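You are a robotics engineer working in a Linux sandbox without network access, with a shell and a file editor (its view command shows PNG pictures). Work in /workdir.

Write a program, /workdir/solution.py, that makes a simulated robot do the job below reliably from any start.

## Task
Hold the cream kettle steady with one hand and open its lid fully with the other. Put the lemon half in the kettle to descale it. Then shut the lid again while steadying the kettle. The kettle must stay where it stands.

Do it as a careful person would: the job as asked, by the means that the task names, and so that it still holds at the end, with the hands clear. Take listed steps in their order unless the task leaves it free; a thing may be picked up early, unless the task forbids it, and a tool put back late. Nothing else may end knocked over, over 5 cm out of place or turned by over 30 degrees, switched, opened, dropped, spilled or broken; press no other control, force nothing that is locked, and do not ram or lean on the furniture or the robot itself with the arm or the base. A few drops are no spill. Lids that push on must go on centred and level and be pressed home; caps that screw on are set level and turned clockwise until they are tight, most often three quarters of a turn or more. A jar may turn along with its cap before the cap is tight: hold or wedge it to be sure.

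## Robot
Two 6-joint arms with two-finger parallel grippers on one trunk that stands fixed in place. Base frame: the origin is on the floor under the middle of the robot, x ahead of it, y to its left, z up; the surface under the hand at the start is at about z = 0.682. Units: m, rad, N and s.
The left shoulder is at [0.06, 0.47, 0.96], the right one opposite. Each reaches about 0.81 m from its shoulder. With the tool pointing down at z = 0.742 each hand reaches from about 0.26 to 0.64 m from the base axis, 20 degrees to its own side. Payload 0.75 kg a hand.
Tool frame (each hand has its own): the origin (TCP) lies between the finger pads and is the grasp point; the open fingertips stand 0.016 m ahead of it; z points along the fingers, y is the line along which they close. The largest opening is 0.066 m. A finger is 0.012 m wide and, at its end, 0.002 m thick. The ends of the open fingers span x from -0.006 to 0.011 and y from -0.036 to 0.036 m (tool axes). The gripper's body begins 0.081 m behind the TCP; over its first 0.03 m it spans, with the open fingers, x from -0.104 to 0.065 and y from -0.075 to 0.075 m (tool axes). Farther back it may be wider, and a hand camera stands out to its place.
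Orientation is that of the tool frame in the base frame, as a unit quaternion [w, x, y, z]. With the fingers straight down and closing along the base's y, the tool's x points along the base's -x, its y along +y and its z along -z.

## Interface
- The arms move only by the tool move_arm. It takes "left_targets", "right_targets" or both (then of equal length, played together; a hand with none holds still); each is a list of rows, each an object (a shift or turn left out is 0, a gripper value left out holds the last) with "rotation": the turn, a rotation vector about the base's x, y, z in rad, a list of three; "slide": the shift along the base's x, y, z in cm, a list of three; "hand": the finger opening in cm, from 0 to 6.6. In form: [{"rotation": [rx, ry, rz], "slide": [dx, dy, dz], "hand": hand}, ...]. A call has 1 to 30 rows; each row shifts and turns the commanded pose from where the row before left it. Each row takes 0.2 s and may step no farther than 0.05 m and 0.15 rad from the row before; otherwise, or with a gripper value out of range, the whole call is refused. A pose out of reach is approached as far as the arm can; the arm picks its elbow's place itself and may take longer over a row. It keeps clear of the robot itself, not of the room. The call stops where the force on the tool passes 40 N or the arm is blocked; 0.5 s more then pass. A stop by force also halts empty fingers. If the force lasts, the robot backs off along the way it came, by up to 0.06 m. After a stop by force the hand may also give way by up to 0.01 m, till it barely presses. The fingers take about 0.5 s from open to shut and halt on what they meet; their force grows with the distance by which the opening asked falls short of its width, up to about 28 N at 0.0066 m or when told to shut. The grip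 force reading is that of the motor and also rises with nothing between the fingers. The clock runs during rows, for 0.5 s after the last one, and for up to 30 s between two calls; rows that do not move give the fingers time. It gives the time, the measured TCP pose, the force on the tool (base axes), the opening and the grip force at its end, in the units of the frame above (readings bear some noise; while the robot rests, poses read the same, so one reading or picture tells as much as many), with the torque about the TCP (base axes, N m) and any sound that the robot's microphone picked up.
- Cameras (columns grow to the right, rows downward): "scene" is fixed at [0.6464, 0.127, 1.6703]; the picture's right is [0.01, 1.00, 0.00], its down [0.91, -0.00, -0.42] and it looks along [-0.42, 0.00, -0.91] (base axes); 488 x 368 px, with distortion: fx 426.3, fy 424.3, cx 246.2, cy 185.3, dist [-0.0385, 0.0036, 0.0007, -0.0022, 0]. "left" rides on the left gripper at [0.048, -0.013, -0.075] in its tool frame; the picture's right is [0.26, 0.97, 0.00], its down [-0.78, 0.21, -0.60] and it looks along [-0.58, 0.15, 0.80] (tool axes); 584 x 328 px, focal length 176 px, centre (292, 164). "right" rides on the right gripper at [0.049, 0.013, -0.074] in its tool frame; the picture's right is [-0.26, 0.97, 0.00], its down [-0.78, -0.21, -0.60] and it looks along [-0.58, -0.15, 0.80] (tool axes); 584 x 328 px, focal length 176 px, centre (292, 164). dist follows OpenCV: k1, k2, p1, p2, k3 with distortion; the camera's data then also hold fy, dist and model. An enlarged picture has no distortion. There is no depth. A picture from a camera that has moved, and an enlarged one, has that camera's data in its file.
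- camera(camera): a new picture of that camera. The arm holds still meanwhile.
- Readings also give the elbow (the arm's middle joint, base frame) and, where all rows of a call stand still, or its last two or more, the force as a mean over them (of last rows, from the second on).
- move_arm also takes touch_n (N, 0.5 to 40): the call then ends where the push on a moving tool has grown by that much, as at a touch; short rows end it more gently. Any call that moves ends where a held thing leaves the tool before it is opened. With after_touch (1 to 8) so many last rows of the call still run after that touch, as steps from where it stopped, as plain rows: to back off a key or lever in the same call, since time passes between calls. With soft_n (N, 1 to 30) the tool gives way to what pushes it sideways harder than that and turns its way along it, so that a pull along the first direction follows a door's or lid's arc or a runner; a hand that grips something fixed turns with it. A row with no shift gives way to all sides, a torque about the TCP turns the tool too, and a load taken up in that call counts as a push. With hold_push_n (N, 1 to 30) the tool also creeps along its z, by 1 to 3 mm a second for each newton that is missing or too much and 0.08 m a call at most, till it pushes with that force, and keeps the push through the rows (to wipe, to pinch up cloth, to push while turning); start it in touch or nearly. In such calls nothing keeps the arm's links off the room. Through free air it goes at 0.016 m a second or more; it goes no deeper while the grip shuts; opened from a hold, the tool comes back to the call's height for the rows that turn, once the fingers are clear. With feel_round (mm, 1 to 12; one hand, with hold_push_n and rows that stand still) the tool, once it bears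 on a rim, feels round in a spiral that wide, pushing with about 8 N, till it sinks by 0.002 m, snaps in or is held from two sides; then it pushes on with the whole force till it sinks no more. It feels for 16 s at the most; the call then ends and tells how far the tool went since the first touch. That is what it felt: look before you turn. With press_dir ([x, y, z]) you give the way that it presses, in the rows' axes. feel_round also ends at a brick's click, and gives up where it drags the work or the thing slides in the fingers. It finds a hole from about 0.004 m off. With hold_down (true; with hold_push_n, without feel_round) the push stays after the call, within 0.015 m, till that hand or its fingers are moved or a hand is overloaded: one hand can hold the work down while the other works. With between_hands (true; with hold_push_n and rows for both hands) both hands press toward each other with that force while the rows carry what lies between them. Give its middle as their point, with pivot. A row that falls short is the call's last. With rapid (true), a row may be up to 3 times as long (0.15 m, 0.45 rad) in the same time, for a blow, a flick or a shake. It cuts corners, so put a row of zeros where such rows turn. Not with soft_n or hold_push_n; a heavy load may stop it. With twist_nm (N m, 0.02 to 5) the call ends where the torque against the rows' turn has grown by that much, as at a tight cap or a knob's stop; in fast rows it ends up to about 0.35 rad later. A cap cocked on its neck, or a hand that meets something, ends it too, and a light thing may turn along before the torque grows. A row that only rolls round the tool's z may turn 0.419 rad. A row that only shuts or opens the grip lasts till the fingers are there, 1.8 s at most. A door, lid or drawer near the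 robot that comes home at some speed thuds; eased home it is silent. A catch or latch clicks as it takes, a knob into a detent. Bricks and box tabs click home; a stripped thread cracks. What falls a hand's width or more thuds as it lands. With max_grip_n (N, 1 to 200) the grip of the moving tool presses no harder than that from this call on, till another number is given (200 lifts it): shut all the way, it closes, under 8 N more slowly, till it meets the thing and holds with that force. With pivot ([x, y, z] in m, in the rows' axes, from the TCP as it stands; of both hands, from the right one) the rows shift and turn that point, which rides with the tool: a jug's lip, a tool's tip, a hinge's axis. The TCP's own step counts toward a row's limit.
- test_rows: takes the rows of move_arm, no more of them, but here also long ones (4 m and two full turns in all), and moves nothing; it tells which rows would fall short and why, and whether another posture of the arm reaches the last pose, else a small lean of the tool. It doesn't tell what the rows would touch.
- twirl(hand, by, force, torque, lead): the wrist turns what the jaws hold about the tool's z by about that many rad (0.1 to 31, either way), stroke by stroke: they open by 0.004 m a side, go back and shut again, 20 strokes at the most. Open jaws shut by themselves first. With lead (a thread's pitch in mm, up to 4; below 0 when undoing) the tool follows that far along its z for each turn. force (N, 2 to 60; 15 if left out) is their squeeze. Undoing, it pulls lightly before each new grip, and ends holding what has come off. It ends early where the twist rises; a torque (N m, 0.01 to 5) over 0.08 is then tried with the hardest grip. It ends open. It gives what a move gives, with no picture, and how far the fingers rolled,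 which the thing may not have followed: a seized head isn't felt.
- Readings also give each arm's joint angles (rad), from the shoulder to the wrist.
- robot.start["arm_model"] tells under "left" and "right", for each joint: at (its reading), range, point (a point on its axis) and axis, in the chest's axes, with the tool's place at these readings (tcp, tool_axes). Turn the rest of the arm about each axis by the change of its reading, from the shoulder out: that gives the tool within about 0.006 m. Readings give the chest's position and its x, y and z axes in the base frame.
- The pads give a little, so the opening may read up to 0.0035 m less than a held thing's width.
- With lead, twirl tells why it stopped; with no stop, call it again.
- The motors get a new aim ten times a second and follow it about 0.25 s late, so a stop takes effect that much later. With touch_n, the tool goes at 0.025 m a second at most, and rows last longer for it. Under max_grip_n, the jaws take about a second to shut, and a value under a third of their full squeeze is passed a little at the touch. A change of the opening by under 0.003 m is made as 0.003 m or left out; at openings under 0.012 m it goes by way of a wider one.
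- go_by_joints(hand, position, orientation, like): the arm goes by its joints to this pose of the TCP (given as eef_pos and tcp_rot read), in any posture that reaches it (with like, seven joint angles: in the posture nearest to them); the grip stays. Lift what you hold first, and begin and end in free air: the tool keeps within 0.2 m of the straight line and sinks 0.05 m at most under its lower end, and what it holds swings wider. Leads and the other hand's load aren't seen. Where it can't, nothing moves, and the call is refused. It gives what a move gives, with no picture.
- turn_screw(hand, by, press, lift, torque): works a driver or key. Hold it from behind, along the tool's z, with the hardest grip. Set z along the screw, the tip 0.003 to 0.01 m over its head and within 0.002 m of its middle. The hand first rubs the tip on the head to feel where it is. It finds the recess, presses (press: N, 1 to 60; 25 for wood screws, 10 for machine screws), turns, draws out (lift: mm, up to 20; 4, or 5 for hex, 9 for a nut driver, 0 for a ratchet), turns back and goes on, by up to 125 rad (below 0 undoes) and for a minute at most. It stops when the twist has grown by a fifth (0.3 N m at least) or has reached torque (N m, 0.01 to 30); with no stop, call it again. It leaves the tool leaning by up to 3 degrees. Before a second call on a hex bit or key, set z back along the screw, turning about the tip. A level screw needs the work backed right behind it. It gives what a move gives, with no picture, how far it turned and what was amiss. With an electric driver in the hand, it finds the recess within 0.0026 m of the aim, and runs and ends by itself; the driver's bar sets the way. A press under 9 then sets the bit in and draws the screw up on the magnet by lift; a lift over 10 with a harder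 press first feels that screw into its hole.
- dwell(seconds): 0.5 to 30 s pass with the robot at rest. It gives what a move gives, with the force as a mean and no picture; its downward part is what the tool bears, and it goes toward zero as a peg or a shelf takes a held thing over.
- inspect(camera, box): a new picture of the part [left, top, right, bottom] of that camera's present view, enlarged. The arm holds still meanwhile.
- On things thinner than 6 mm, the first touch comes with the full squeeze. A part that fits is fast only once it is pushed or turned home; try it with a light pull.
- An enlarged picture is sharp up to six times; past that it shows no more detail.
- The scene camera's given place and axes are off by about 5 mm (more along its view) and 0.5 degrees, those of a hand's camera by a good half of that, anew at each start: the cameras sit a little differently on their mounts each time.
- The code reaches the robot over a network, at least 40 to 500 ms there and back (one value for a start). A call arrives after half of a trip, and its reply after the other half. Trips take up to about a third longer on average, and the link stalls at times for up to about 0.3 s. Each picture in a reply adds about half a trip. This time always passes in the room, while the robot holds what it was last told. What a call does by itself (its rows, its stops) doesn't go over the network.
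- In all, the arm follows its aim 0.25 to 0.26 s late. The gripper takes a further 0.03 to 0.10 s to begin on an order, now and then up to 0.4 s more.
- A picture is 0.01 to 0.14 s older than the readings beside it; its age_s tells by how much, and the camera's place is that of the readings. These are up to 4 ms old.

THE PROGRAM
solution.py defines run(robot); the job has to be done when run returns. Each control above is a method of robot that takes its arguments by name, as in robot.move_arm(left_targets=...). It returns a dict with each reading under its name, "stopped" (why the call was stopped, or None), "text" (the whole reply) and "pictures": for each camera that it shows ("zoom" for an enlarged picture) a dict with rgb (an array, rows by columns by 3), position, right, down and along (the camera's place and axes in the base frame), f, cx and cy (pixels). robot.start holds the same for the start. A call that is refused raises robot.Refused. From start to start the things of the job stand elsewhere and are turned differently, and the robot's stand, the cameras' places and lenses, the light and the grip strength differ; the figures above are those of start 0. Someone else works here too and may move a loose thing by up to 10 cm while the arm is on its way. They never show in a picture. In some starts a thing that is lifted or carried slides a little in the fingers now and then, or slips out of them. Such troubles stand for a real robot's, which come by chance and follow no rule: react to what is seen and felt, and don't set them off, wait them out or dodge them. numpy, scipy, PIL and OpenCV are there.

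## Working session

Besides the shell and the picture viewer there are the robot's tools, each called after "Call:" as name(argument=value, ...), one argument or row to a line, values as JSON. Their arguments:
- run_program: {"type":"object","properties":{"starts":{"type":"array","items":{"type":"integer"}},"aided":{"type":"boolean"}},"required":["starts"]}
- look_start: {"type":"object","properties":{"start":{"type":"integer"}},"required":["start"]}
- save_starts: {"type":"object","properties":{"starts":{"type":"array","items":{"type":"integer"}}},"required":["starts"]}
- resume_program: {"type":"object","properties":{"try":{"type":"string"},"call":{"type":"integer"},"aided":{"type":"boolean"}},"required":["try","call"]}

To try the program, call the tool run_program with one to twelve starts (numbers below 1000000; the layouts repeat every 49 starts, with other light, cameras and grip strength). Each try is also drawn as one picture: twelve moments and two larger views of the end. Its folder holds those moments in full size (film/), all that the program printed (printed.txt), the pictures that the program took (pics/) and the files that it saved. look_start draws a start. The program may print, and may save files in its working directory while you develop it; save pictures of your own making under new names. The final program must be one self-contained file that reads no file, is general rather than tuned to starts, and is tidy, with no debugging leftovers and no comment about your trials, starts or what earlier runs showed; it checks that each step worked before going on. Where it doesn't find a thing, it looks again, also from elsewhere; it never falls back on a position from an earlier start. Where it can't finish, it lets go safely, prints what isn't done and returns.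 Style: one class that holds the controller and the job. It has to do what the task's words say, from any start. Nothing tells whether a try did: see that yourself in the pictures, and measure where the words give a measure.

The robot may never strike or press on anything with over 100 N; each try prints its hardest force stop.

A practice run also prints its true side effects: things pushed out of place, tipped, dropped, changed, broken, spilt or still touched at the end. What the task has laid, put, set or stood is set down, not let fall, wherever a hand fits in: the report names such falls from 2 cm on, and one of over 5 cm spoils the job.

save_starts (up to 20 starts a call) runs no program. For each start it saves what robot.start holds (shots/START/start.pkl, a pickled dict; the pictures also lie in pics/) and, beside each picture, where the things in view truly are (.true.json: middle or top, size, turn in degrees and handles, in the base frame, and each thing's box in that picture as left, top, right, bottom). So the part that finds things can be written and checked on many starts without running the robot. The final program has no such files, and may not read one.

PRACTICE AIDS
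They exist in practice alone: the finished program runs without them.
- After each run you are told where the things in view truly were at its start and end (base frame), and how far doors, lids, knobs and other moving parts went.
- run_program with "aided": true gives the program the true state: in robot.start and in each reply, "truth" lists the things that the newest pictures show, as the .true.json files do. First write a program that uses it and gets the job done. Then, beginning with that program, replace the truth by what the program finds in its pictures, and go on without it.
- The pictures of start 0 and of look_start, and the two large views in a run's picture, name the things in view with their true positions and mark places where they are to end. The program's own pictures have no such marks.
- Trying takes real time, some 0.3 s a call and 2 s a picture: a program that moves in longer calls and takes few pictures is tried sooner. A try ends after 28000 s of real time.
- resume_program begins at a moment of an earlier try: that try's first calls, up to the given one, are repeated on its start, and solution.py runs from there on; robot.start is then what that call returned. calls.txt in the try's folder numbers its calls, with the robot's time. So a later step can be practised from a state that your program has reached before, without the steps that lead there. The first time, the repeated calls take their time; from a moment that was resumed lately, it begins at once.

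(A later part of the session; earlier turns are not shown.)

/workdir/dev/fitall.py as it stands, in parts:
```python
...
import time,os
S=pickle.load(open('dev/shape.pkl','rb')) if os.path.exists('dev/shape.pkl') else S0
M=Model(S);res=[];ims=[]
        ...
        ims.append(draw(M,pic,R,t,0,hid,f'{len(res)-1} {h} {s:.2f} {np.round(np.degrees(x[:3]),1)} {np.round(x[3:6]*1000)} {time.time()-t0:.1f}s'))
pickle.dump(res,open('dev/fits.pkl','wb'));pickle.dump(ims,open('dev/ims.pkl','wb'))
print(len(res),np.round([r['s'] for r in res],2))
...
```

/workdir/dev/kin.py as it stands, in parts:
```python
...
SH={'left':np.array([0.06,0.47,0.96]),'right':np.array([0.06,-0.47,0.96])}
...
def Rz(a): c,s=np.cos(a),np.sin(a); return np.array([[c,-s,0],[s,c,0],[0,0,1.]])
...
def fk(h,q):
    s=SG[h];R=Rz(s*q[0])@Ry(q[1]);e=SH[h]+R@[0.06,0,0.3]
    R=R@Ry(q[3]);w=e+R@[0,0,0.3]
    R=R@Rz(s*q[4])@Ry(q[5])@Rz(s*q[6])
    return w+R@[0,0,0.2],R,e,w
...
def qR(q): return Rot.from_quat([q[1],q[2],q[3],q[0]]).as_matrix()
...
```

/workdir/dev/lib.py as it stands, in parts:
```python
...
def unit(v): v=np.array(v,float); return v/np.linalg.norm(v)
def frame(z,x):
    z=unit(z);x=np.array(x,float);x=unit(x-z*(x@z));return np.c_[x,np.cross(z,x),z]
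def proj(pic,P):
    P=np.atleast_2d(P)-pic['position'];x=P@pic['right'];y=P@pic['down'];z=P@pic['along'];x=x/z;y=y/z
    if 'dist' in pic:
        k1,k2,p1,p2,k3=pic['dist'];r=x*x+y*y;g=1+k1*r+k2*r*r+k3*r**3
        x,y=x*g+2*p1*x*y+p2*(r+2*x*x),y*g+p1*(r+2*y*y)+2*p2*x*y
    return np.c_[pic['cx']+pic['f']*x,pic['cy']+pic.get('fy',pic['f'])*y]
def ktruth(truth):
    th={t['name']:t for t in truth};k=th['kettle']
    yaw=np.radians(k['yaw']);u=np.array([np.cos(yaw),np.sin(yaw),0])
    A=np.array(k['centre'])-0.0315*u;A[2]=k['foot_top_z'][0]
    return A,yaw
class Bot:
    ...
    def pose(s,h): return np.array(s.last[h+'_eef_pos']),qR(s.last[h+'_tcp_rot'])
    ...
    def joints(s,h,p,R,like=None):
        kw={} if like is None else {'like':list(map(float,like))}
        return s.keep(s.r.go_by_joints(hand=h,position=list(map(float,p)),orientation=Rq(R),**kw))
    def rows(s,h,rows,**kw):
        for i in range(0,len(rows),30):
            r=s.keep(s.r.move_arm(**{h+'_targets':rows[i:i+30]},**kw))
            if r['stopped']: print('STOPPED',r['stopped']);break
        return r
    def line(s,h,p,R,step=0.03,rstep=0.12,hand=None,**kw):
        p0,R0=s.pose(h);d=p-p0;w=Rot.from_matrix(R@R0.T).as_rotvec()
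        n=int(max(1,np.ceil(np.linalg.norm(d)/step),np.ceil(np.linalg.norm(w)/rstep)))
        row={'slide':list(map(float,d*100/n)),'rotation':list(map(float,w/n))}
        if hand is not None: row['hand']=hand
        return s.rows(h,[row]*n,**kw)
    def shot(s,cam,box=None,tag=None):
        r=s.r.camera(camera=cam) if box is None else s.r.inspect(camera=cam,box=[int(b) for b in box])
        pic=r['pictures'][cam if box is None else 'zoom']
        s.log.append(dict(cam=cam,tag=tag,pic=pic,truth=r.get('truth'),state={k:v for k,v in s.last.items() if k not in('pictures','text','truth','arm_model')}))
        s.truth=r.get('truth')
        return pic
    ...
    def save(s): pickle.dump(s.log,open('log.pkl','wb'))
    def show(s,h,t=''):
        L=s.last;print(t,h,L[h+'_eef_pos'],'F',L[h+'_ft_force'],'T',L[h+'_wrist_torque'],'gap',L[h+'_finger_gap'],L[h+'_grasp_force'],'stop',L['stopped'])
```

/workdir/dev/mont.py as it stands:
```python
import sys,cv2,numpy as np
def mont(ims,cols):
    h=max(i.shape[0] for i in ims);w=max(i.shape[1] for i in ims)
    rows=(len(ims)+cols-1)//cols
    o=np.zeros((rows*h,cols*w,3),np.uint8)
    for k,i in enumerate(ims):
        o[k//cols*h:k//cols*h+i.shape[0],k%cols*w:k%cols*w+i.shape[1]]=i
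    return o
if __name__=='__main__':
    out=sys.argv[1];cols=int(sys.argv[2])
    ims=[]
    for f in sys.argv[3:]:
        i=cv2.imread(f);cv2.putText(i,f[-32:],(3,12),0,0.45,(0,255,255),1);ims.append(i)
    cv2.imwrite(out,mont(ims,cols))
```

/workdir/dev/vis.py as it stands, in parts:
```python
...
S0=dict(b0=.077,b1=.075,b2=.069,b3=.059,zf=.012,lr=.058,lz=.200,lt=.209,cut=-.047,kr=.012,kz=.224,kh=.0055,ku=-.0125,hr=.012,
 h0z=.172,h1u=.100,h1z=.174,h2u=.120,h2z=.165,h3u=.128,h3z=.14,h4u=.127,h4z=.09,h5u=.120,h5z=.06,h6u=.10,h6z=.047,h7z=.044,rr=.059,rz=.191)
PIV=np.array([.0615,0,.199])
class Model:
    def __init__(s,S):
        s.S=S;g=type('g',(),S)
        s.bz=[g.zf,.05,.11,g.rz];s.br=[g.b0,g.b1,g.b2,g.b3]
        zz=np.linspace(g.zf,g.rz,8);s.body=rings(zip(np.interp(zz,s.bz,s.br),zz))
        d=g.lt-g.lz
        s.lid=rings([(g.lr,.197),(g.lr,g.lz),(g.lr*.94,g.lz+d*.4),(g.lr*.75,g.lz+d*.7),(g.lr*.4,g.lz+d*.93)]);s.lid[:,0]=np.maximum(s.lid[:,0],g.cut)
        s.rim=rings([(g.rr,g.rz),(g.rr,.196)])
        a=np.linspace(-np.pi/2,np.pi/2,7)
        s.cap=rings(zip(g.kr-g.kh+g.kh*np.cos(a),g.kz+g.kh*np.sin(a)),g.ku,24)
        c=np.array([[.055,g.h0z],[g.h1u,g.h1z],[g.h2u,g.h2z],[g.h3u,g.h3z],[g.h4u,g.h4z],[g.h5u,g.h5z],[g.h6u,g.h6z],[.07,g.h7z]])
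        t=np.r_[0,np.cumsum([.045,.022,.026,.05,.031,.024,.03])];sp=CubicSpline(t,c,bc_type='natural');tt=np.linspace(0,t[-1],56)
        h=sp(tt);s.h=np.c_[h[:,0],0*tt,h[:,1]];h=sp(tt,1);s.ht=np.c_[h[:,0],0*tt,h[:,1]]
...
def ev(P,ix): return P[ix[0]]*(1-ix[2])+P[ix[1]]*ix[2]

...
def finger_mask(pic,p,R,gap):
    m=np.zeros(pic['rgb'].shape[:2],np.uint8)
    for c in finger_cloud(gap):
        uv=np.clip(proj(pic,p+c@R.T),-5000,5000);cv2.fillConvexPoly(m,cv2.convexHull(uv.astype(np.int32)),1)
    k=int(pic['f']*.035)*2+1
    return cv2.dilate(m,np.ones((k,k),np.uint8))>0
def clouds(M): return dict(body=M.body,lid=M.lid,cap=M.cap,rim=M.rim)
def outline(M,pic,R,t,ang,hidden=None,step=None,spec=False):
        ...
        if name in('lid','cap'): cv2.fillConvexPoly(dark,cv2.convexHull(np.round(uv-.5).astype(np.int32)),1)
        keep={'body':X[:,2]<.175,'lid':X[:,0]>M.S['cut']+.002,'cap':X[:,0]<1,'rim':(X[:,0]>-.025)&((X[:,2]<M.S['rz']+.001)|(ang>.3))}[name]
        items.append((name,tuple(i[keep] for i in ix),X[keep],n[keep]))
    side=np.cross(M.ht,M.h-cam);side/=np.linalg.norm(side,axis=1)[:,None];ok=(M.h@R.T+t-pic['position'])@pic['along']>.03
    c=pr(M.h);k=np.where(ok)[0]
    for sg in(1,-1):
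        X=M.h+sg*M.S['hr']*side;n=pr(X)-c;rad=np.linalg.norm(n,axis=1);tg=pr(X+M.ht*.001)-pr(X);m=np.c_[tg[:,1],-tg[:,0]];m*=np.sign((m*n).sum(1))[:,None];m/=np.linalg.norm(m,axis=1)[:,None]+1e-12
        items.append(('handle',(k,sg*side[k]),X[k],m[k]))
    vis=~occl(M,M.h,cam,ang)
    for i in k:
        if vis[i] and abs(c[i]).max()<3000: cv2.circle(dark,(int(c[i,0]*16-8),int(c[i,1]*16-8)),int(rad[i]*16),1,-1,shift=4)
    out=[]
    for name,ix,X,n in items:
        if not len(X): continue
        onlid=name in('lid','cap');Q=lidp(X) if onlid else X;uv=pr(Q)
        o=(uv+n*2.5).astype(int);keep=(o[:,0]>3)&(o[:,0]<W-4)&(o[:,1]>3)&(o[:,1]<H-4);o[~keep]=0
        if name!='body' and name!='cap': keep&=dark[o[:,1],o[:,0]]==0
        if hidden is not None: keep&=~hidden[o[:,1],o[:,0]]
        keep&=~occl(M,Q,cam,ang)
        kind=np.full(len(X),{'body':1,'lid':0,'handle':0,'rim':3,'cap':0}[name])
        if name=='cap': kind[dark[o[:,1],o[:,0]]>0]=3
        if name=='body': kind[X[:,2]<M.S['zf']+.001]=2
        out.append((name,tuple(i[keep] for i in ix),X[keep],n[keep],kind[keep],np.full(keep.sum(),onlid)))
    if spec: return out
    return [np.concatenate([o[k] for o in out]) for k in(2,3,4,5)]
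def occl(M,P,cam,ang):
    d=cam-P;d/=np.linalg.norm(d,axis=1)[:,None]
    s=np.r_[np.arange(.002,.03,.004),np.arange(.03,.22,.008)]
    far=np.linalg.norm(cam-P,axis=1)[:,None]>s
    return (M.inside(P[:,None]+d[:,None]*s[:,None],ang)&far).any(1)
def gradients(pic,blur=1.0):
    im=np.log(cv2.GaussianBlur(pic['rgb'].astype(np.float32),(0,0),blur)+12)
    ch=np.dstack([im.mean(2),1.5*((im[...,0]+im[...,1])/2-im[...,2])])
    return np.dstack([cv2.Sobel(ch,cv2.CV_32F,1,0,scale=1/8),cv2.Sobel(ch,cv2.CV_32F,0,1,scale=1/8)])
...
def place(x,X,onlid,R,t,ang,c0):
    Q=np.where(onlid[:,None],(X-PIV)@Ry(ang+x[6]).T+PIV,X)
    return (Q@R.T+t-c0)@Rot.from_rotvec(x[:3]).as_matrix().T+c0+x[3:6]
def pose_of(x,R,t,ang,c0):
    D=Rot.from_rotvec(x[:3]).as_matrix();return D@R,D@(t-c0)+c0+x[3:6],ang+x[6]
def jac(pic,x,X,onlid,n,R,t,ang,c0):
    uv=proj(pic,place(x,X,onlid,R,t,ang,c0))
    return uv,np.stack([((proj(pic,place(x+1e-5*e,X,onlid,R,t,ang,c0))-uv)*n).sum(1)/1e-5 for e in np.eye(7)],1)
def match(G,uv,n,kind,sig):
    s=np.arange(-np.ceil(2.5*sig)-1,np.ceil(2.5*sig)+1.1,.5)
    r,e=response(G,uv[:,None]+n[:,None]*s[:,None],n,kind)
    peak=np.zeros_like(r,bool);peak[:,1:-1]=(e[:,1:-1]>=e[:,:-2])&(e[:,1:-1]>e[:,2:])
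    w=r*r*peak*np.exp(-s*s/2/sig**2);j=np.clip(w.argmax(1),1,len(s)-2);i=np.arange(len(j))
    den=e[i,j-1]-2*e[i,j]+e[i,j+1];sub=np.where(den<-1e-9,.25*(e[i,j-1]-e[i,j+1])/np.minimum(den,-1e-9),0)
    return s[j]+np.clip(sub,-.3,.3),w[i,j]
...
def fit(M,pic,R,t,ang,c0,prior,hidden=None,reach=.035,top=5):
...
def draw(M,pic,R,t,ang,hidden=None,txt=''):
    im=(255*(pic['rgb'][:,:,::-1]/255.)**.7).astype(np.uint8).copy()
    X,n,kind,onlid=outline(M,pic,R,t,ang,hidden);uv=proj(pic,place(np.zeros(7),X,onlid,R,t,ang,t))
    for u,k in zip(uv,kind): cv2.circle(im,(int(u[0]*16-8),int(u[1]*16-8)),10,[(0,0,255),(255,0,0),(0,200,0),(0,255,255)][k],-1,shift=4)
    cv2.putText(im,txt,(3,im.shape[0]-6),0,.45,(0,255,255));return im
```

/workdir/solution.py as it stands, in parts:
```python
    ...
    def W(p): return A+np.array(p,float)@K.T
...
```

View /workdir/dev/m1.png

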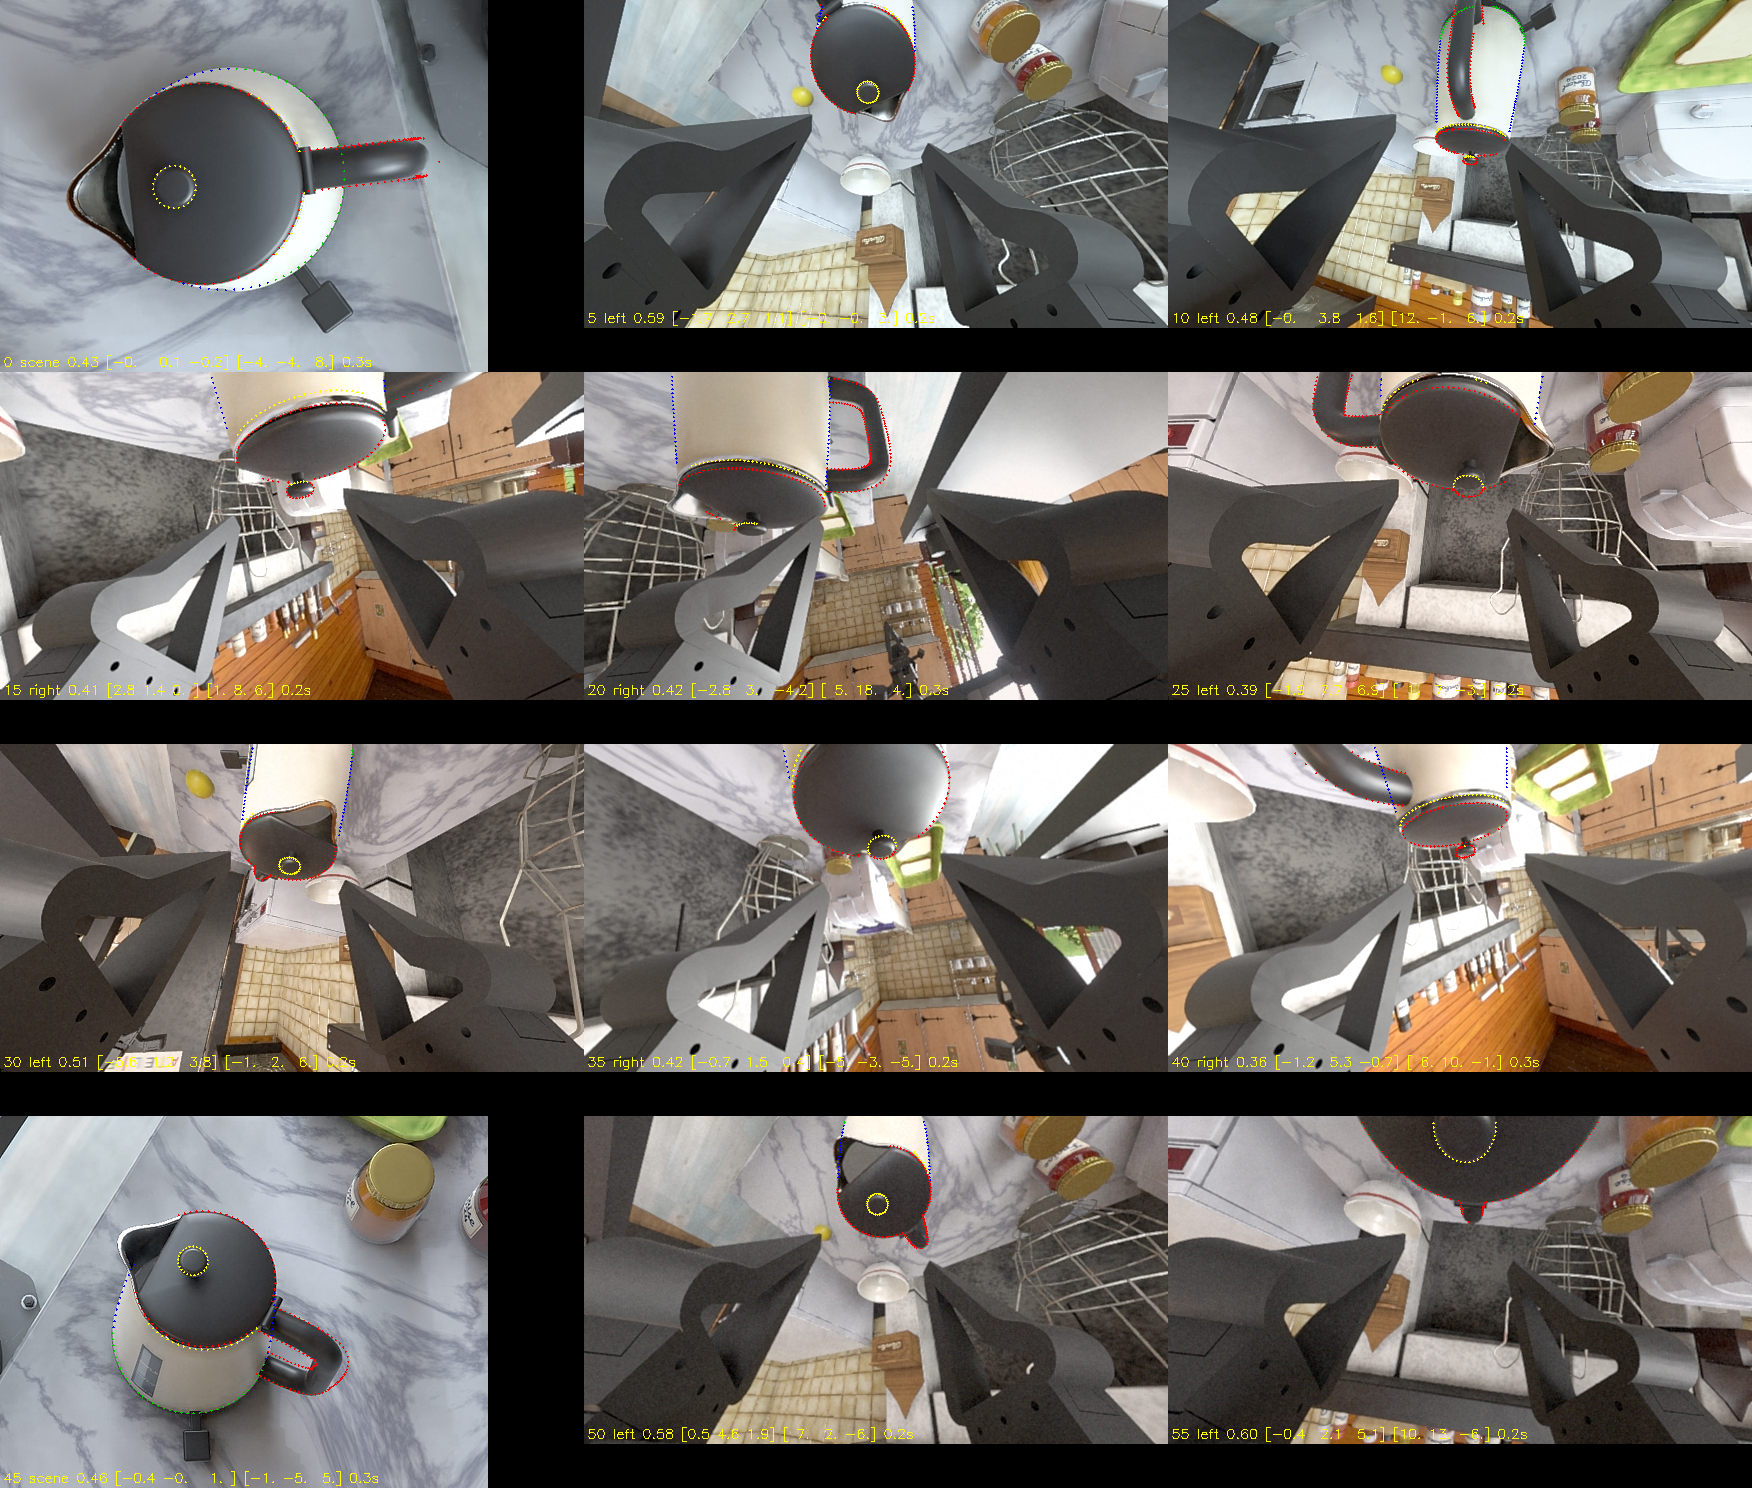

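```bash
cd /workdir; python3 - <<'E'
import re
s=open('dev/vis.py').read()
s=s.replace("rr=.059,rz=.191)","rr=.059,rz=.191,sp=.02,sw=.45,se=1.5)")
s=s.replace("""        a=np.linspace(-np.pi/2,np.pi/2,7)
""","""        a=np.linspace(-.9,.9,41);r=g.rr+g.sp*np.exp(-np.abs(a/g.sw)**g.se);s.spout=np.c_[-r*np.cos(a),r*np.sin(a),0*a+.1945]
        a=np.linspace(-np.pi/2,np.pi/2,7)
""")
s=s.replace("""    vis=~occl(M,M.h,cam,ang)
""","""    q=pr(M.spout);tg=np.gradient(q,axis=0);m=np.c_[tg[:,1],-tg[:,0]];m/=np.linalg.norm(m,axis=1)[:,None];m*=np.sign(((pr(M.spout*[1.05,1.05,1])-q)*m).sum(1))[:,None]
    ks=np.where((M.spout@R.T+t-pic['position'])@pic['along']>.03)[0];items.append(('spout',(ks,),M.spout[ks],m[ks]))
    vis=~occl(M,M.h,cam,ang)
""")
s=s.replace("'rim':3,'cap':0}","'rim':3,'cap':0,'spout':3}")
open('dev/vis.py','w').write(s)
E
cat > dev/shape.py <<'E'
import sys; sys.path.insert(0,'/workdir/dev')
from lib import *
from vis import *
import os
S=pickle.load(open('dev/shape.pkl','rb')) if os.path.exists('dev/shape.pkl') else dict(S0)
res=[r for r in pickle.load(open('dev/fits.pkl','rb')) if r['s']>float(sys.argv[1])]
keys=[k for k in S0 if k not in('cut',)];sp=np.array([.004 if k not in('sw','se') else .3 for k in keys])
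sp[keys.index('ku')]=.0005
def pts(M,spec):
    o=[]
    for name,ix,*_ in spec:
        o.append(M.h[ix[0]]+M.S['hr']*ix[1] if name=='handle' else M.spout[ix[0]] if name=='spout' else ev(clouds(M)[name],ix))
    return np.concatenate(o)
for r in res: r['G']=gradients(r['e']['pic'])
for it,sig in enumerate([5,4,4,3,3,2,2,2,1.5,1.5,1.5]):
    M=Model(S);Ms=[Model({**S,k:S[k]+1e-5}) for k in keys]
    Hs=np.diag(1/sp**2);g=-np.array([S[k]-S0[k] for k in keys])/sp**2;back=[];tot=[]
    for r in res:
        pic=r['e']['pic'];a=(r['R0'],r['t0'],0,r['c0']);x=r['x']
        spec=outline(M,pic,*pose_of(x,*a),r['hid'],spec=True);X,n,kind,onlid=[np.concatenate([o[k] for o in spec]) for k in(2,3,4,5)]
        uv,J=jac(pic,x,X,onlid,n,*a);d,w=match(r['G'],uv,n,kind,sig);tot.append(w.mean());w=w/(sig*1.5)**2*(4 if r['e']['cam']=='scene' else 1)
        B=np.stack([((proj(pic,place(x,pts(m,spec),onlid,*a))-uv)*n).sum(1)/1e-5 for m in Ms],1)
        Hi=np.linalg.inv(J.T@(J*w[:,None])+np.diag(1/r['pr']**2));C=J.T@(B*w[:,None]);gx=J.T@(w*d)-x/r['pr']**2
        Hs+=B.T@(B*w[:,None])-C.T@Hi@C;g+=B.T@(w*d)-C.T@Hi@gx;back.append((Hi,C,gx))
    ds=np.linalg.solve(Hs,g)
    for k,v in zip(keys,ds): S[k]+=v
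    for r,(Hi,C,gx) in zip(res,back): r['x']=r['x']+Hi@(gx-C@ds)
print(np.mean(tot),{k:round(float(v),4) for k,v in S.items()});pickle.dump(S,open('dev/shape.pkl','wb'))
E
python3 dev/shape.py 0.38; python3 dev/fitall.py; python3 dev/shape.py 0.40; python3 dev/fitall.py
```

```text
0.6012547355947665 {'b0': 0.0775, 'b1': 0.0767, 'b2': 0.0672, 'b3': 0.0587, 'zf': 0.0137, 'lr': 0.0583, 'lz': 0.196, 'lt': 0.2053, 'cut': -0.047, 'kr': 0.0119, 'kz': 0.223, 'kh': 0.0021, 'ku': -0.0131, 'hr': 0.0108, 'h0z': 0.1753, 'h1u': 0.1047, 'h1z': 0.1775, 'h2u': 0.1179, 'h2z': 0.1643, 'h3u': 0.1218, 'h3z': 0.1412, 'h4u': 0.1248, 'h4z': 0.0897, 'h5u': 0.121, 'h5z': 0.0576, 'h6u': 0.1015, 'h6z': 0.044, 'h7z': 0.0393, 'rr': 0.0583, 'rz': 0.1979, 'sp': 0.0204, 'sw': 0.2918, 'se': 2.0023}
74 [0.65 0.6  0.61 0.63 0.57 0.64 0.66 0.61 0.5  0.63 0.63 0.61 0.57 0.57
 0.5  0.54 0.61 0.57 0.53 0.63 0.63 0.56 0.55 0.66 0.62 0.51 0.52 0.58
 0.64 0.62 0.59 0.66 0.62 0.65 0.63 0.56 0.54 0.36 0.52 0.6  0.45 0.5
 0.48 0.59 0.5  0.64 0.58 0.59 0.59 0.45 0.62 0.6  0.58 0.5  0.67 0.5
 0.65 0.49 0.6  0.51 0.49 0.59 0.56 0.55 0.57 0.7  0.55 0.69 0.52 0.5
 0.42 0.31 0.45 0.54]
0.6008855769606305 {'b0': 0.0775, 'b1': 0.0766, 'b2': 0.067, 'b3': 0.0588, 'zf': 0.0135, 'lr': 0.0583, 'lz': 0.1959, 'lt': 0.2061, 'cut': -0.047, 'kr': 0.0119, 'kz': 0.2229, 'kh': 0.0017, 'ku': -0.0131, 'hr': 0.0108, 'h0z': 0.1751, 'h1u': 0.1047, 'h1z': 0.1771, 'h2u': 0.1177, 'h2z': 0.1638, 'h3u': 0.1216, 'h3z': 0.1416, 'h4u': 0.1248, 'h4z': 0.0896, 'h5u': 0.1212, 'h5z': 0.0568, 'h6u': 0.1022, 'h6z': 0.0432, 'h7z': 0.0388, 'rr': 0.0582, 'rz': 0.1982, 'sp': 0.0203, 'sw': 0.2928, 'se': 2.0302}
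74 [0.66 0.6  0.62 0.63 0.57 0.65 0.66 0.61 0.56 0.63 0.63 0.61 0.57 0.58
 0.5  0.53 0.62 0.57 0.51 0.63 0.63 0.55 0.53 0.66 0.62 0.52 0.51 0.59
 0.64 0.62 0.59 0.65 0.61 0.64 0.62 0.57 0.53 0.35 0.52 0.6  0.43 0.5
 0.49 0.59 0.49 0.65 0.58 0.6  0.59 0.52 0.63 0.61 0.58 0.47 0.71 0.52
 0.66 0.47 0.6  0.51 0.5  0.59 0.57 0.54 0.57 0.71 0.55 0.69 0.52 0.44
 0.36 0.31 0.47 0.55]
```

View /workdir/dev/m1.png

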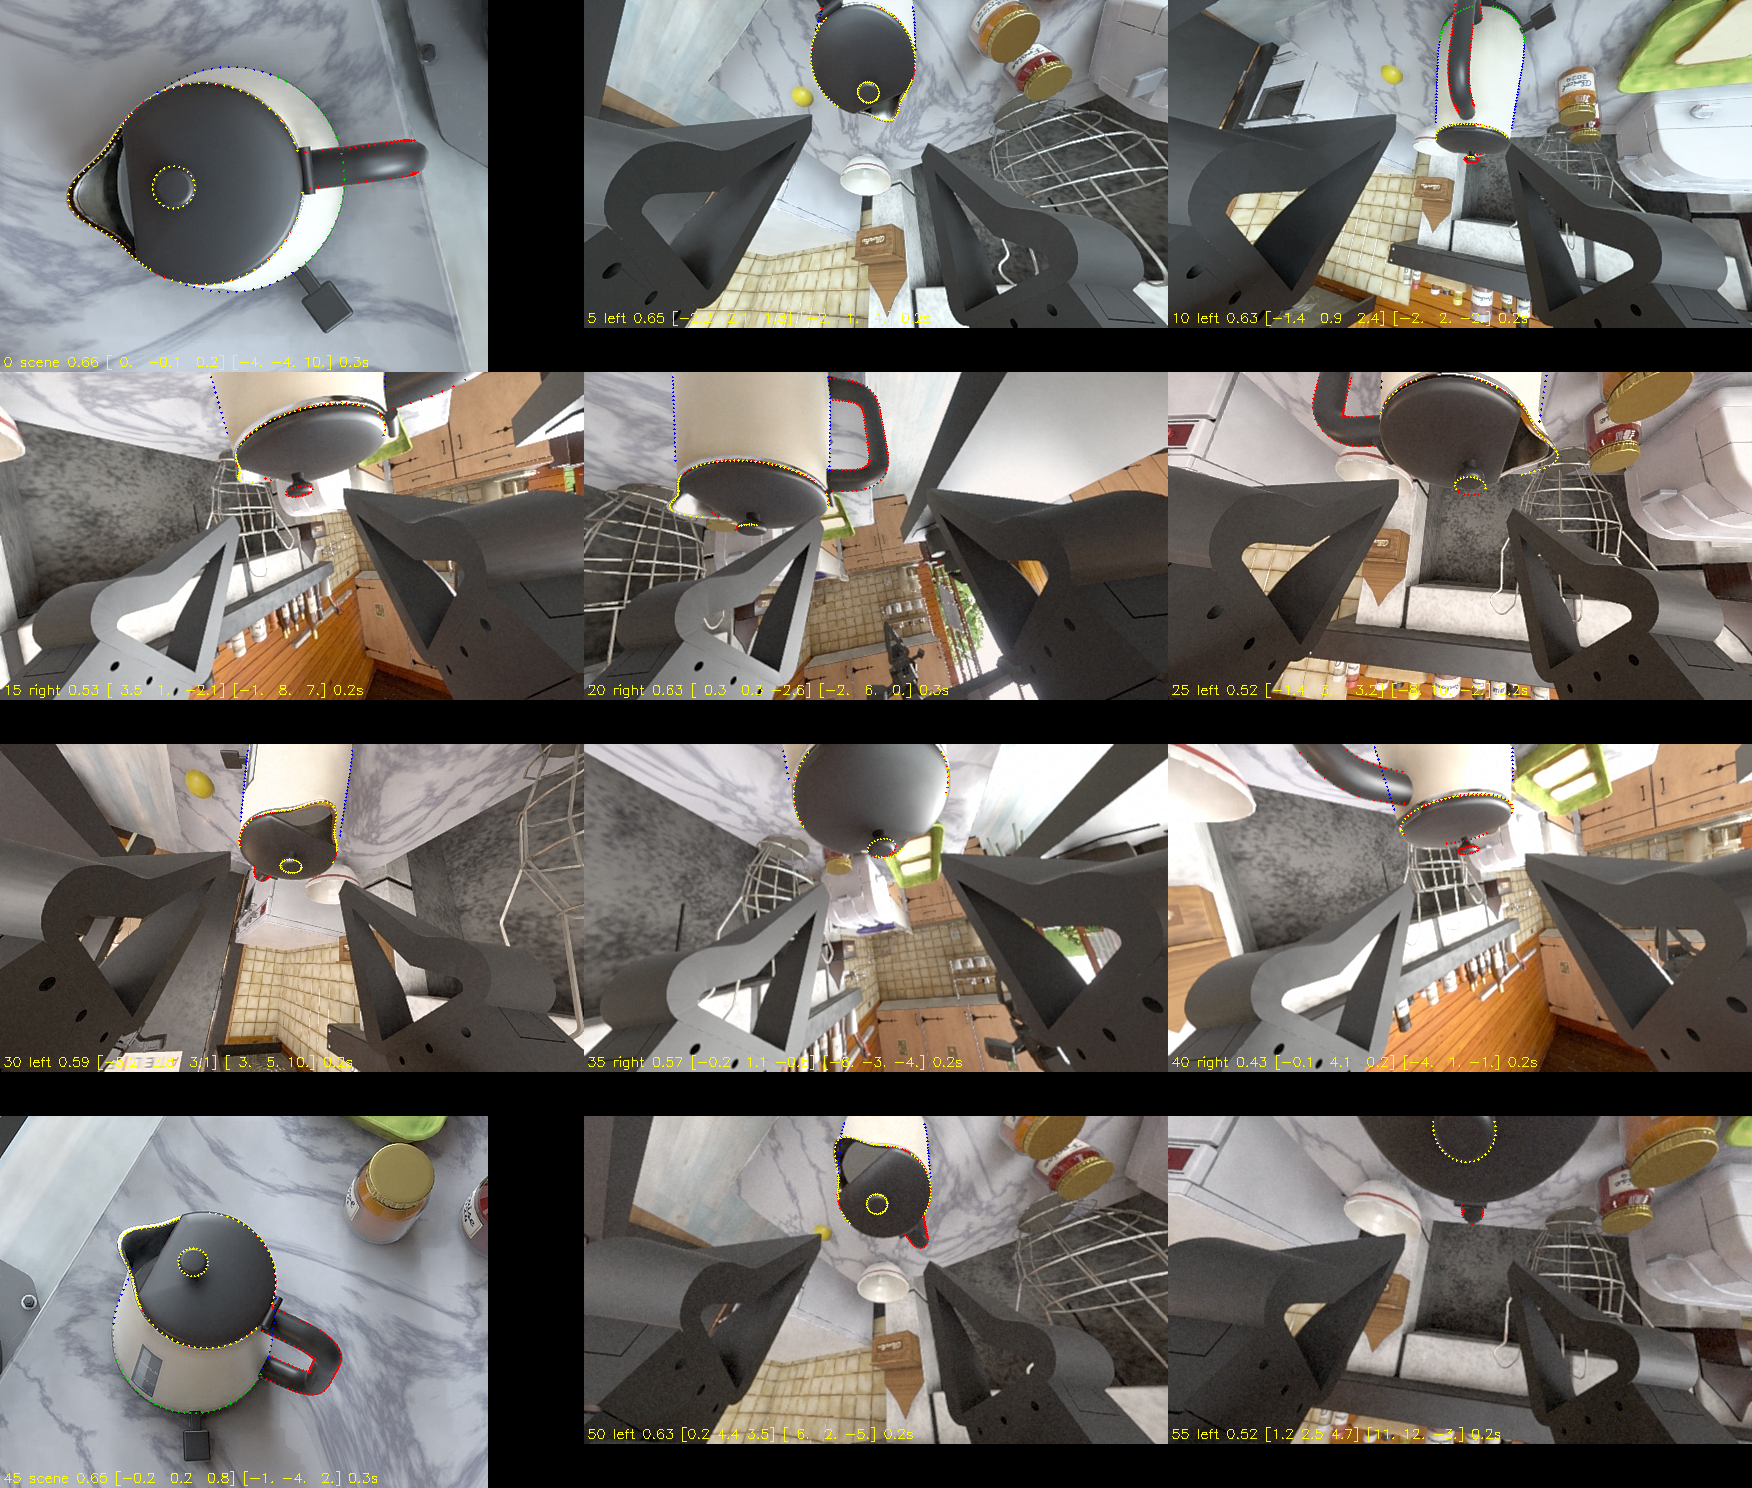

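```bash
cd /workdir; python3 - <<'E'
import pickle
S=pickle.load(open('dev/shape.pkl','rb'));S.update(rz=.1915,lz=.199,lt=.208,kh=.004,rr=.0585)
pickle.dump(S,open('dev/shape.pkl','wb'))
s=open('dev/shape.py').read()
s=s.replace("if k not in('cut',)","if k not in('cut','rz','lz','kh')")
open('dev/shape.py','w').write(s)
E
python3 dev/fitall.py >/dev/null; python3 dev/shape.py 0.45; python3 dev/fitall.py > /dev/null
cat > dev/errm.py <<'E'
import sys; sys.path.insert(0,'/workdir/dev')
from lib import *
from vis import *
np.set_printoptions(precision=1,suppress=True,linewidth=200)
M=Model(pickle.load(open('dev/shape.pkl','rb')));res=pickle.load(open('dev/fits.pkl','rb'))
def JJ(h,q):
    p,R,_,_=fk(h,q);o=[]
    for j in(0,1,3,4,5,6):
        d=np.zeros(7);d[j]=1e-6;p2,R2,_,_=fk(h,q+d);o.append(np.r_[Rot.from_matrix(R2@R.T).as_rotvec(),p2-p]/1e-6)
    return np.array(o).T
def grav(h,q):
    def U(q):
        p,R,e,w=fk(h,q);return 9.81*(.8*(e[2]+SH[h][2])/2+.7*(e[2]+w[2])/2+.8*(w[2]*.5+p[2]*.5))
    return np.array([-(U(q+np.eye(7)[j]*1e-6)-U(q))/1e-6 for j in(0,1,3,4,5,6)])
for run in('006_start24','006_start29','006_start11'):
  for h in('left','right'):
    rs=[r for r in res if r['run']==run and r['e']['cam']==h and r['s']>.48];D=[]
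    for r in rs:
        pic=r['e']['pic'];a=(r['R0'],r['t0'],0,r['c0']);x=r['x'];X,n,kind,onlid=outline(M,pic,*pose_of(x,*a),r['hid'])
        uv,J=jac(pic,x,X,onlid,n,*a);d,w=match(gradients(pic),uv,n,kind,1.5);J=J[:,:6];H=J.T@(J*w[:,None])/3**2
        xm=x[:6]+np.linalg.solve(H+np.eye(6),J.T@(w*d)/9)
        q=np.array(r['e']['state'][h+'_joint angles']);Rt=qR(r['e']['state'][h+'_tcp_rot']);Jq=JJ(h,q)
        B=-np.c_[Jq,np.r_[np.zeros((3,3)),Rt],Jq*grav(h,q),np.r_[np.zeros((3,3)),np.eye(3)]]
        C=np.linalg.inv(H+np.eye(6))+np.diag([.008**2]*3+[.0015**2]*3);D.append((B,xm,np.linalg.inv(C),q,H))
    pr=np.r_[[.04]*6,[.003]*3,[1e-6,.005,.01,.02,.03,1e-6],[.001]*3]
    Hs=np.diag(1/pr**2)+sum(B.T@W@B for B,x,W,*_ in D);th=np.linalg.solve(Hs,sum(B.T@W@x for B,x,W,*_ in D))
    print(run,h,'joint deg',np.degrees(th[:6]),'cam mm',th[6:9]*1000,'compl mrad/Nm',th[9:15]*1000)
    e=np.array([x-B@th for B,x,W,*_ in D]);print('  chi2',np.array([(x-B@th)@W@(x-B@th) for B,x,W,*_ in D]),'\n  raw rms',np.degrees(np.sqrt(np.mean([x[:3]**2 for _,x,*_ in D],0))),1000*np.sqrt(np.mean([x[3:]**2 for _,x,*_ in D],0)),'model rms',np.degrees(np.sqrt(np.mean([(B@th)[:3]**2 for B,x,*_ in D],0))),1000*np.sqrt(np.mean([(B@th)[3:]**2 for B,x,*_ in D],0)))
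E
python3 dev/errm.py
```

```text
0.5954472808980849 {'b0': 0.0775, 'b1': 0.0769, 'b2': 0.0664, 'b3': 0.0598, 'zf': 0.0134, 'lr': 0.0584, 'lz': 0.199, 'lt': 0.2041, 'cut': -0.047, 'kr': 0.0118, 'kz': 0.2235, 'kh': 0.004, 'ku': -0.0129, 'hr': 0.0108, 'h0z': 0.1758, 'h1u': 0.1048, 'h1z': 0.1781, 'h2u': 0.1182, 'h2z': 0.1647, 'h3u': 0.122, 'h3z': 0.1412, 'h4u': 0.1251, 'h4z': 0.0896, 'h5u': 0.1211, 'h5z': 0.0575, 'h6u': 0.1015, 'h6z': 0.0441, 'h7z': 0.0394, 'rr': 0.0576, 'rz': 0.1915, 'sp': 0.0209, 'sw': 0.3027, 'se': 1.9002}
006_start24 left joint deg [ 0.5  0.4  0.1 -1.8 -0.6 -1.4] cam mm [-0.7  1.7 -0.4] compl mrad/Nm [ 0.  -0.6  1.2  6.5 -5.4  0. ]
  chi2 [1.  0.2 2.6 0.7 1.2 1.5 3.2 1.6 1.4 0.9 0.6 5. ] 
  raw rms [1.8 2.3 1.7] [3.3 2.5 3. ] model rms [1.5 1.8 2.4] [2.5 1.6 2.9]
006_start24 right joint deg [-0.9  0.3  0.6  1.4  1.1 -4.7] cam mm [ 1.   0.1 -1.3] compl mrad/Nm [ 0.  -1.7  1.3  0.1  2.6  0. ]
  chi2 [ 1.  12.6  0.8  2.1  3.5  1.5  1.   0.8  6.9] 
  raw rms [2.4 1.2 2.7] [ 4.1 10.1  4.2] model rms [2.4 1.1 2.4] [ 3.  10.   4.2]
006_start29 left joint deg [ 2.1  0.7 -0.6 -6.4 -0.   1. ] cam mm [-4.   1.7 -0.5] compl mrad/Nm [ 0.   0.1 -0.1  7.   8.2  0. ]
  chi2 [ 1.2  2.4  2.1  7.5  0.8  5.6  1.3 10.6  3.4  2.6] 
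  raw rms [4.2 3.  4. ] [ 7.5 10.6  6.3] model rms [4.  3.4 3.9] [ 7.  10.6  6.6]
006_start29 right joint deg [-0.3  0.3 -0.2  1.  -0.6 -3.2] cam mm [-0.1 -2.4  0.3] compl mrad/Nm [  0.   -0.9   1.2  -0.9 -10.2   0. ]
  chi2 [2.8 1.  0.6 0.3 0.4 1.2] 
  raw rms [0.8 1.3 1.9] [3.7 1.8 3. ] model rms [0.8 1.2 2.2] [3.5 1.1 2.1]
006_start11 left joint deg [ 1.6 -1.6  0.3 -2.6 -2.9 -1.9] cam mm [ 5.4 -0.8 -2.4] compl mrad/Nm [ 0.   1.4  4.5  0.3 -7.2  0. ]
  chi2 [0.5 0.7 2.  0.5 0.9 2.1 8.3 0.8 2.3 2.4] 
  raw rms [1.1 4.  4.5] [9.5 7.1 5.5] model rms [1.1 4.1 4.2] [9.1 7.2 5.5]
006_start11 right joint deg [ 0.3  0.   0.5 -0.3 -0.7  0.8] cam mm [-2.9  1.1 -0.3] compl mrad/Nm [ 0.  -0.3 -1.2  9.9  1.1  0. ]
  chi2 [ 1.8  1.1  1.2 12.9  1.2  2.5  5. ] 
  raw rms [0.4 1.  0.9] [4.8 6.  2.9] model rms [0.5 0.1 0.4] [2.7 4.4 2.6]
```

```bash
cd /workdir
cat >> dev/lib.py <<'E'
def lidnow(b):
    b.shot('scene');th={t['name']:t for t in b.truth}
    return (th['kettle lid']['now'] if 'kettle lid' in th else None),(th['kettle']['centre'],th['kettle']['yaw'],th['kettle']['tilt']) if 'kettle' in th else None
def see(b,h,K,A,ang=0,sa=1e-5):
    import vis,cv2
    M=vis.Model(pickle.load(open('/workdir/dev/shape.pkl','rb')))
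    pic=b.shot(h,tag='fit');p,R=b.pose(h);hid=vis.finger_mask(pic,p,R,b.last[h+'_finger_gap'])
    K2,A2,ang,s,x=vis.fit(M,pic,K,A,ang,p,np.array([.05,.05,.05,.012,.012,.012,sa]),hid)
    cv2.imwrite(f'fit{len(b.log):02d}.png',vis.draw(M,pic,K2,A2,ang,hid,f'{s:.2f}'))
    print('see',h,round(s,2),np.round(np.degrees(x[:3]),1),np.round(x[3:6]*1000,1))
    return K2,A2
def goto(b,h,p,R,n=3,tol=.001,**kw):
    for i in range(n):
        b.line(h,p,R,**kw)
        if np.linalg.norm(b.pose(h)[0]-p)<tol or b.last['stopped']: break
def arc(b,h,c,ax,ang,n,turn=1.0,pt=None,**kw):
    p=b.pose(h)[0] if pt is None else pt;rows=[]
    for i in range(n):
        q=c+Rot.from_rotvec(ax*ang/n).apply(p-c);rows.append({'slide':list(map(float,(q-p)*100)),'rotation':list(map(float,ax*ang/n*turn))});p=q
    return b.rows(h,rows,**kw)
E
cat > solution.py <<'E'
import sys; sys.path.insert(0,'/workdir/dev')
from lib import *
KN=np.array([-.0129,0,.2235]);PV=np.array([.0615,0,.199])
def run(robot):
    b=Bot(robot);A,yaw=ktruth(robot.start['truth']);K=Rz(yaw)
    b.joints('left',[0.3,0.3,1.1],frame([0.3,-.3,-1],[-1,0,0]))
    h='right';z=K@unit([-1,-.35,-.25]);R=frame(z,[0,0,-1]);H=np.array([.1225,0,.135])
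    b.joints(h,A+K@H-z*.1+[0,0,.12],R);goto(b,h,A+K@H-z*.08,R)
    K1,A1=see(b,h,K,A);goto(b,h,A1+K1@H-z*.04,R);K1,A1=see(b,h,K1,A1);goto(b,h,A1+K1@H+z*.002,R);b.show(h,'at handle')
    b.shot(h);b.rows(h,[{'hand':0}]*3);b.show(h,'held');b.shot(h);print(lidnow(b))
    h='left';z=K@unit([1,0,-1.0]);R=frame(z,[0,0,-1])
    b.joints(h,A+K@KN-z*.09,R)
    K1,A1=see(b,h,K,A);R=K1@K.T@R;z=R[:,2];goto(b,h,A1+K1@KN-z*.04,R);K1,A1=see(b,h,K1,A1);goto(b,h,A1+K1@KN-z*.005,R);b.show(h,'at knob')
    b.shot(h);b.rows(h,[{'hand':0}]*3);b.show(h,'held');b.shot(h)
    for i in range(10):
        arc(b,h,A1+K1@PV,K1[:,1],np.radians(4.5),2);b.show(h,i);print('   ',lidnow(b),b.last['right_ft_force'],[l for l in b.last['text'].split('\n') if 'sound' in l or 'hear' in l])
    b.shot(h);b.rows(h,[{'hand':4}]*3);print('released',lidnow(b));b.r.dwell(seconds=2);print(lidnow(b))
    p,R=b.pose(h);b.line(h,p-R[:,2]*.08,R);print(lidnow(b));b.shot(h)
    b.save()
E
```

```text
(no output)
```

Call:
run_program(
  starts=[29],
  aided=true,
)

```text
start 29: the program ran to its end; ended at 47 s after 57 calls; force stops 1, the hardest at 40 N; side effects: kettle is still touched; picture: runs/007_start29/film.png
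truly, at the start (base frame, m): kettle middle [0.476, 0.038, 0.78], turned -93.0 degrees; kettle lid middle [0.477, 0.066, 0.881], turned to -0.0 degrees (shut 0.0, open 82.0); lemon half middle [0.326, -0.073, 0.695], turned 156.0 degrees; lid middle [0.52, 0.265, 0.777], turned -81.0 degrees; kettle switch middle [0.378, 0.018, 0.704], turned to -0.0 degrees (shut 0.0, open 14.0); apricot jam jar middle [0.52, 0.265, 0.731], turned -81.0 degrees; lid middle [0.63, 0.31, 0.777], turned -75.0 degrees
truly, at the end (base frame, m): kettle middle [0.474, 0.038, 0.78], turned -93.0 degrees; kettle lid middle [0.476, 0.065, 0.884], turned to 2.9 degrees (shut 0.0, open 82.0); lemon half middle [0.326, -0.073, 0.695], turned 156.0 degrees; kettle switch middle [0.376, 0.019, 0.704], turned to 0.0 degrees (shut 0.0, open 14.0); lid middle [0.52, 0.265, 0.777], turned -81.0 degrees; mixing bowl middle [0.72, -0.16, 0.728], turned -90.0 degrees; apricot jam jar middle [0.52, 0.265, 0.731], turned -81.0 degrees; lid middle [0.63, 0.31, 0.777], turned -75.0 degrees; strawberry jam jar middle [0.63, 0.31, 0.731], turned -75.0 degrees; wire hen ornament middle [0.775, 0.31, 0.874], turned -90.0 degrees
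truly, parts that move: kettle lid turns from 0 (shut) to 82 (open) degrees: -0 at the start, -0 to 38 on the way, 2.9 at the end; kettle switch turns from 0 (shut) to 14 (open) degrees: -0 at the start, -0 to -0 on the way, 0 at the end; match box lid turns from 0 (shut) to 88 (open) degrees: -0 at the start, -0 to -0 on the way, -0 at the end; toaster lever slides from 0 (shut) to 60 (open) mm: -0 at the start, -0 to -0 on the way, -0 at the end
, 0.19, 0.05] gap 0.0211 30.3 stop None
(-0.0, ([0.474, 0.036, 0.78], -94.0, 0))
see left 0.48 [-3.7  2.   3.7] [ 4.3 -0.4 14.2]
see left 0.44 [-1.2  0.3 -0.1] [ 1.   5.7 -4.6]
at knob left [0.4877, 0.0862, 0.9226] F [6.3, -2.4, 3.4] T [0.1, 0.2, -0.3] gap 0.066 0.1 stop None
held left [0.4893, 0.0868, 0.9233] F [5.8, -2.1, 3.2] T [0.09, 0.32, -0.47] gap 0.0206 30.0 stop None
0 left [0.4863, 0.0851, 0.9227] F [-16.2, 5.7, -6.6] T [-0.47, -0.38, 0.43] gap 0.0206 29.8 stop None
    (0.1, ([0.474, 0.037, 0.78], -93.0, 0)) [1.1, 0.3, 2.5] []
1 left [0.4842, 0.0823, 0.9266] F [-15.7, 7.2, -6.2] T [-0.04, 0.02, 0.06] gap 0.0206 30.3 stop None
    (4.4, ([0.474, 0.037, 0.78], -94.0, 0)) [2.0, 0.8, 0.5] []
2 left [0.4825, 0.0765, 0.9351] F [-22.2, 10.3, -6.7] T [-0.11, -0.3, 0.28] gap 0.0206 30.1 stop None
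    (12.3, ([0.474, 0.037, 0.78], -94.0, 0)) [1.2, 0.5, 1.5] []
3 left [0.4803, 0.0719, 0.9396] F [-25.8, 13.5, -7.8] T [-0.18, -0.16, 0.14] gap 0.0206 30.0 stop None
    (17.5, ([0.474, 0.037, 0.78], -94.0, 0)) [1.9, 0.2, 0.8] []
4 left [0.4784, 0.0672, 0.9434] F [-28.9, 14.7, -8.6] T [-0.27, -0.36, 0.14] gap 0.0206 30.1 stop None
    (22.5, ([0.474, 0.037, 0.78], -94.0, 0)) [1.0, 1.1, -0.1] []
5 left [0.4767, 0.0623, 0.9468] F [-30.6, 18.1, -11.5] T [-0.31, -0.15, -0.08] gap 0.0206 30.2 stop None
    (27.5, ([0.474, 0.037, 0.78], -94.0, 0)) [1.4, 1.1, 1.8] []
STOPPED stopped in row 2 (left hand): the force on the tool passed its limit at 40 N (the readings are from after the stop); the commanded pose is now the measured one
6 left [0.4757, 0.0558, 0.951] F [17.9, -14.3, 8.4] T [0.12, -0.31, 0.11] gap 0.0206 29.6 stop stopped in row 2 (left hand): the force on the tool passed its limit at 40 N (the readings are from after the stop); the commanded pose is now the measured one
    (33.4, ([0.474, 0.037, 0.78], -94.0, 0)) [-4.3, -2.1, 1.5] []
7 left [0.475, 0.0514, 0.9532] F [21.9, -18.8, 11.6] T [0.17, 0.32, -0.26] gap 0.0206 29.6 stop None
    (37.9, ([0.474, 0.037, 0.78], -94.0, 0)) [-3.1, -1.0, 1.7] []
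8 left [0.4742, 0.0518, 0.9535] F [-15.1, 12.4, -9.9] T [-0.35, 0.03, -0.23] gap 0.0206 30.0 stop None
    (38.0, ([0.473, 0.038, 0.78], -93.0, 0)) [-2.9, -0.1, 2.3] []
9 left [0.4748, 0.0523, 0.9527] F [-0.2, -0.4, -4.0] T [-0.42, -0.09, -0.14] gap 0.0206 30.4 stop None
    (36.9, ([0.474, 0.038, 0.78], -93.0, 0)) [-2.0, 0.0, 1.5] []
released (2.9, ([0.474, 0.038, 0.78], -93.0, 0))
(2.9, ([0.474, 0.038, 0.78], -93.0, 0))
(2.9, ([0.474, 0.038, 0.78], -93.0, 0))
```

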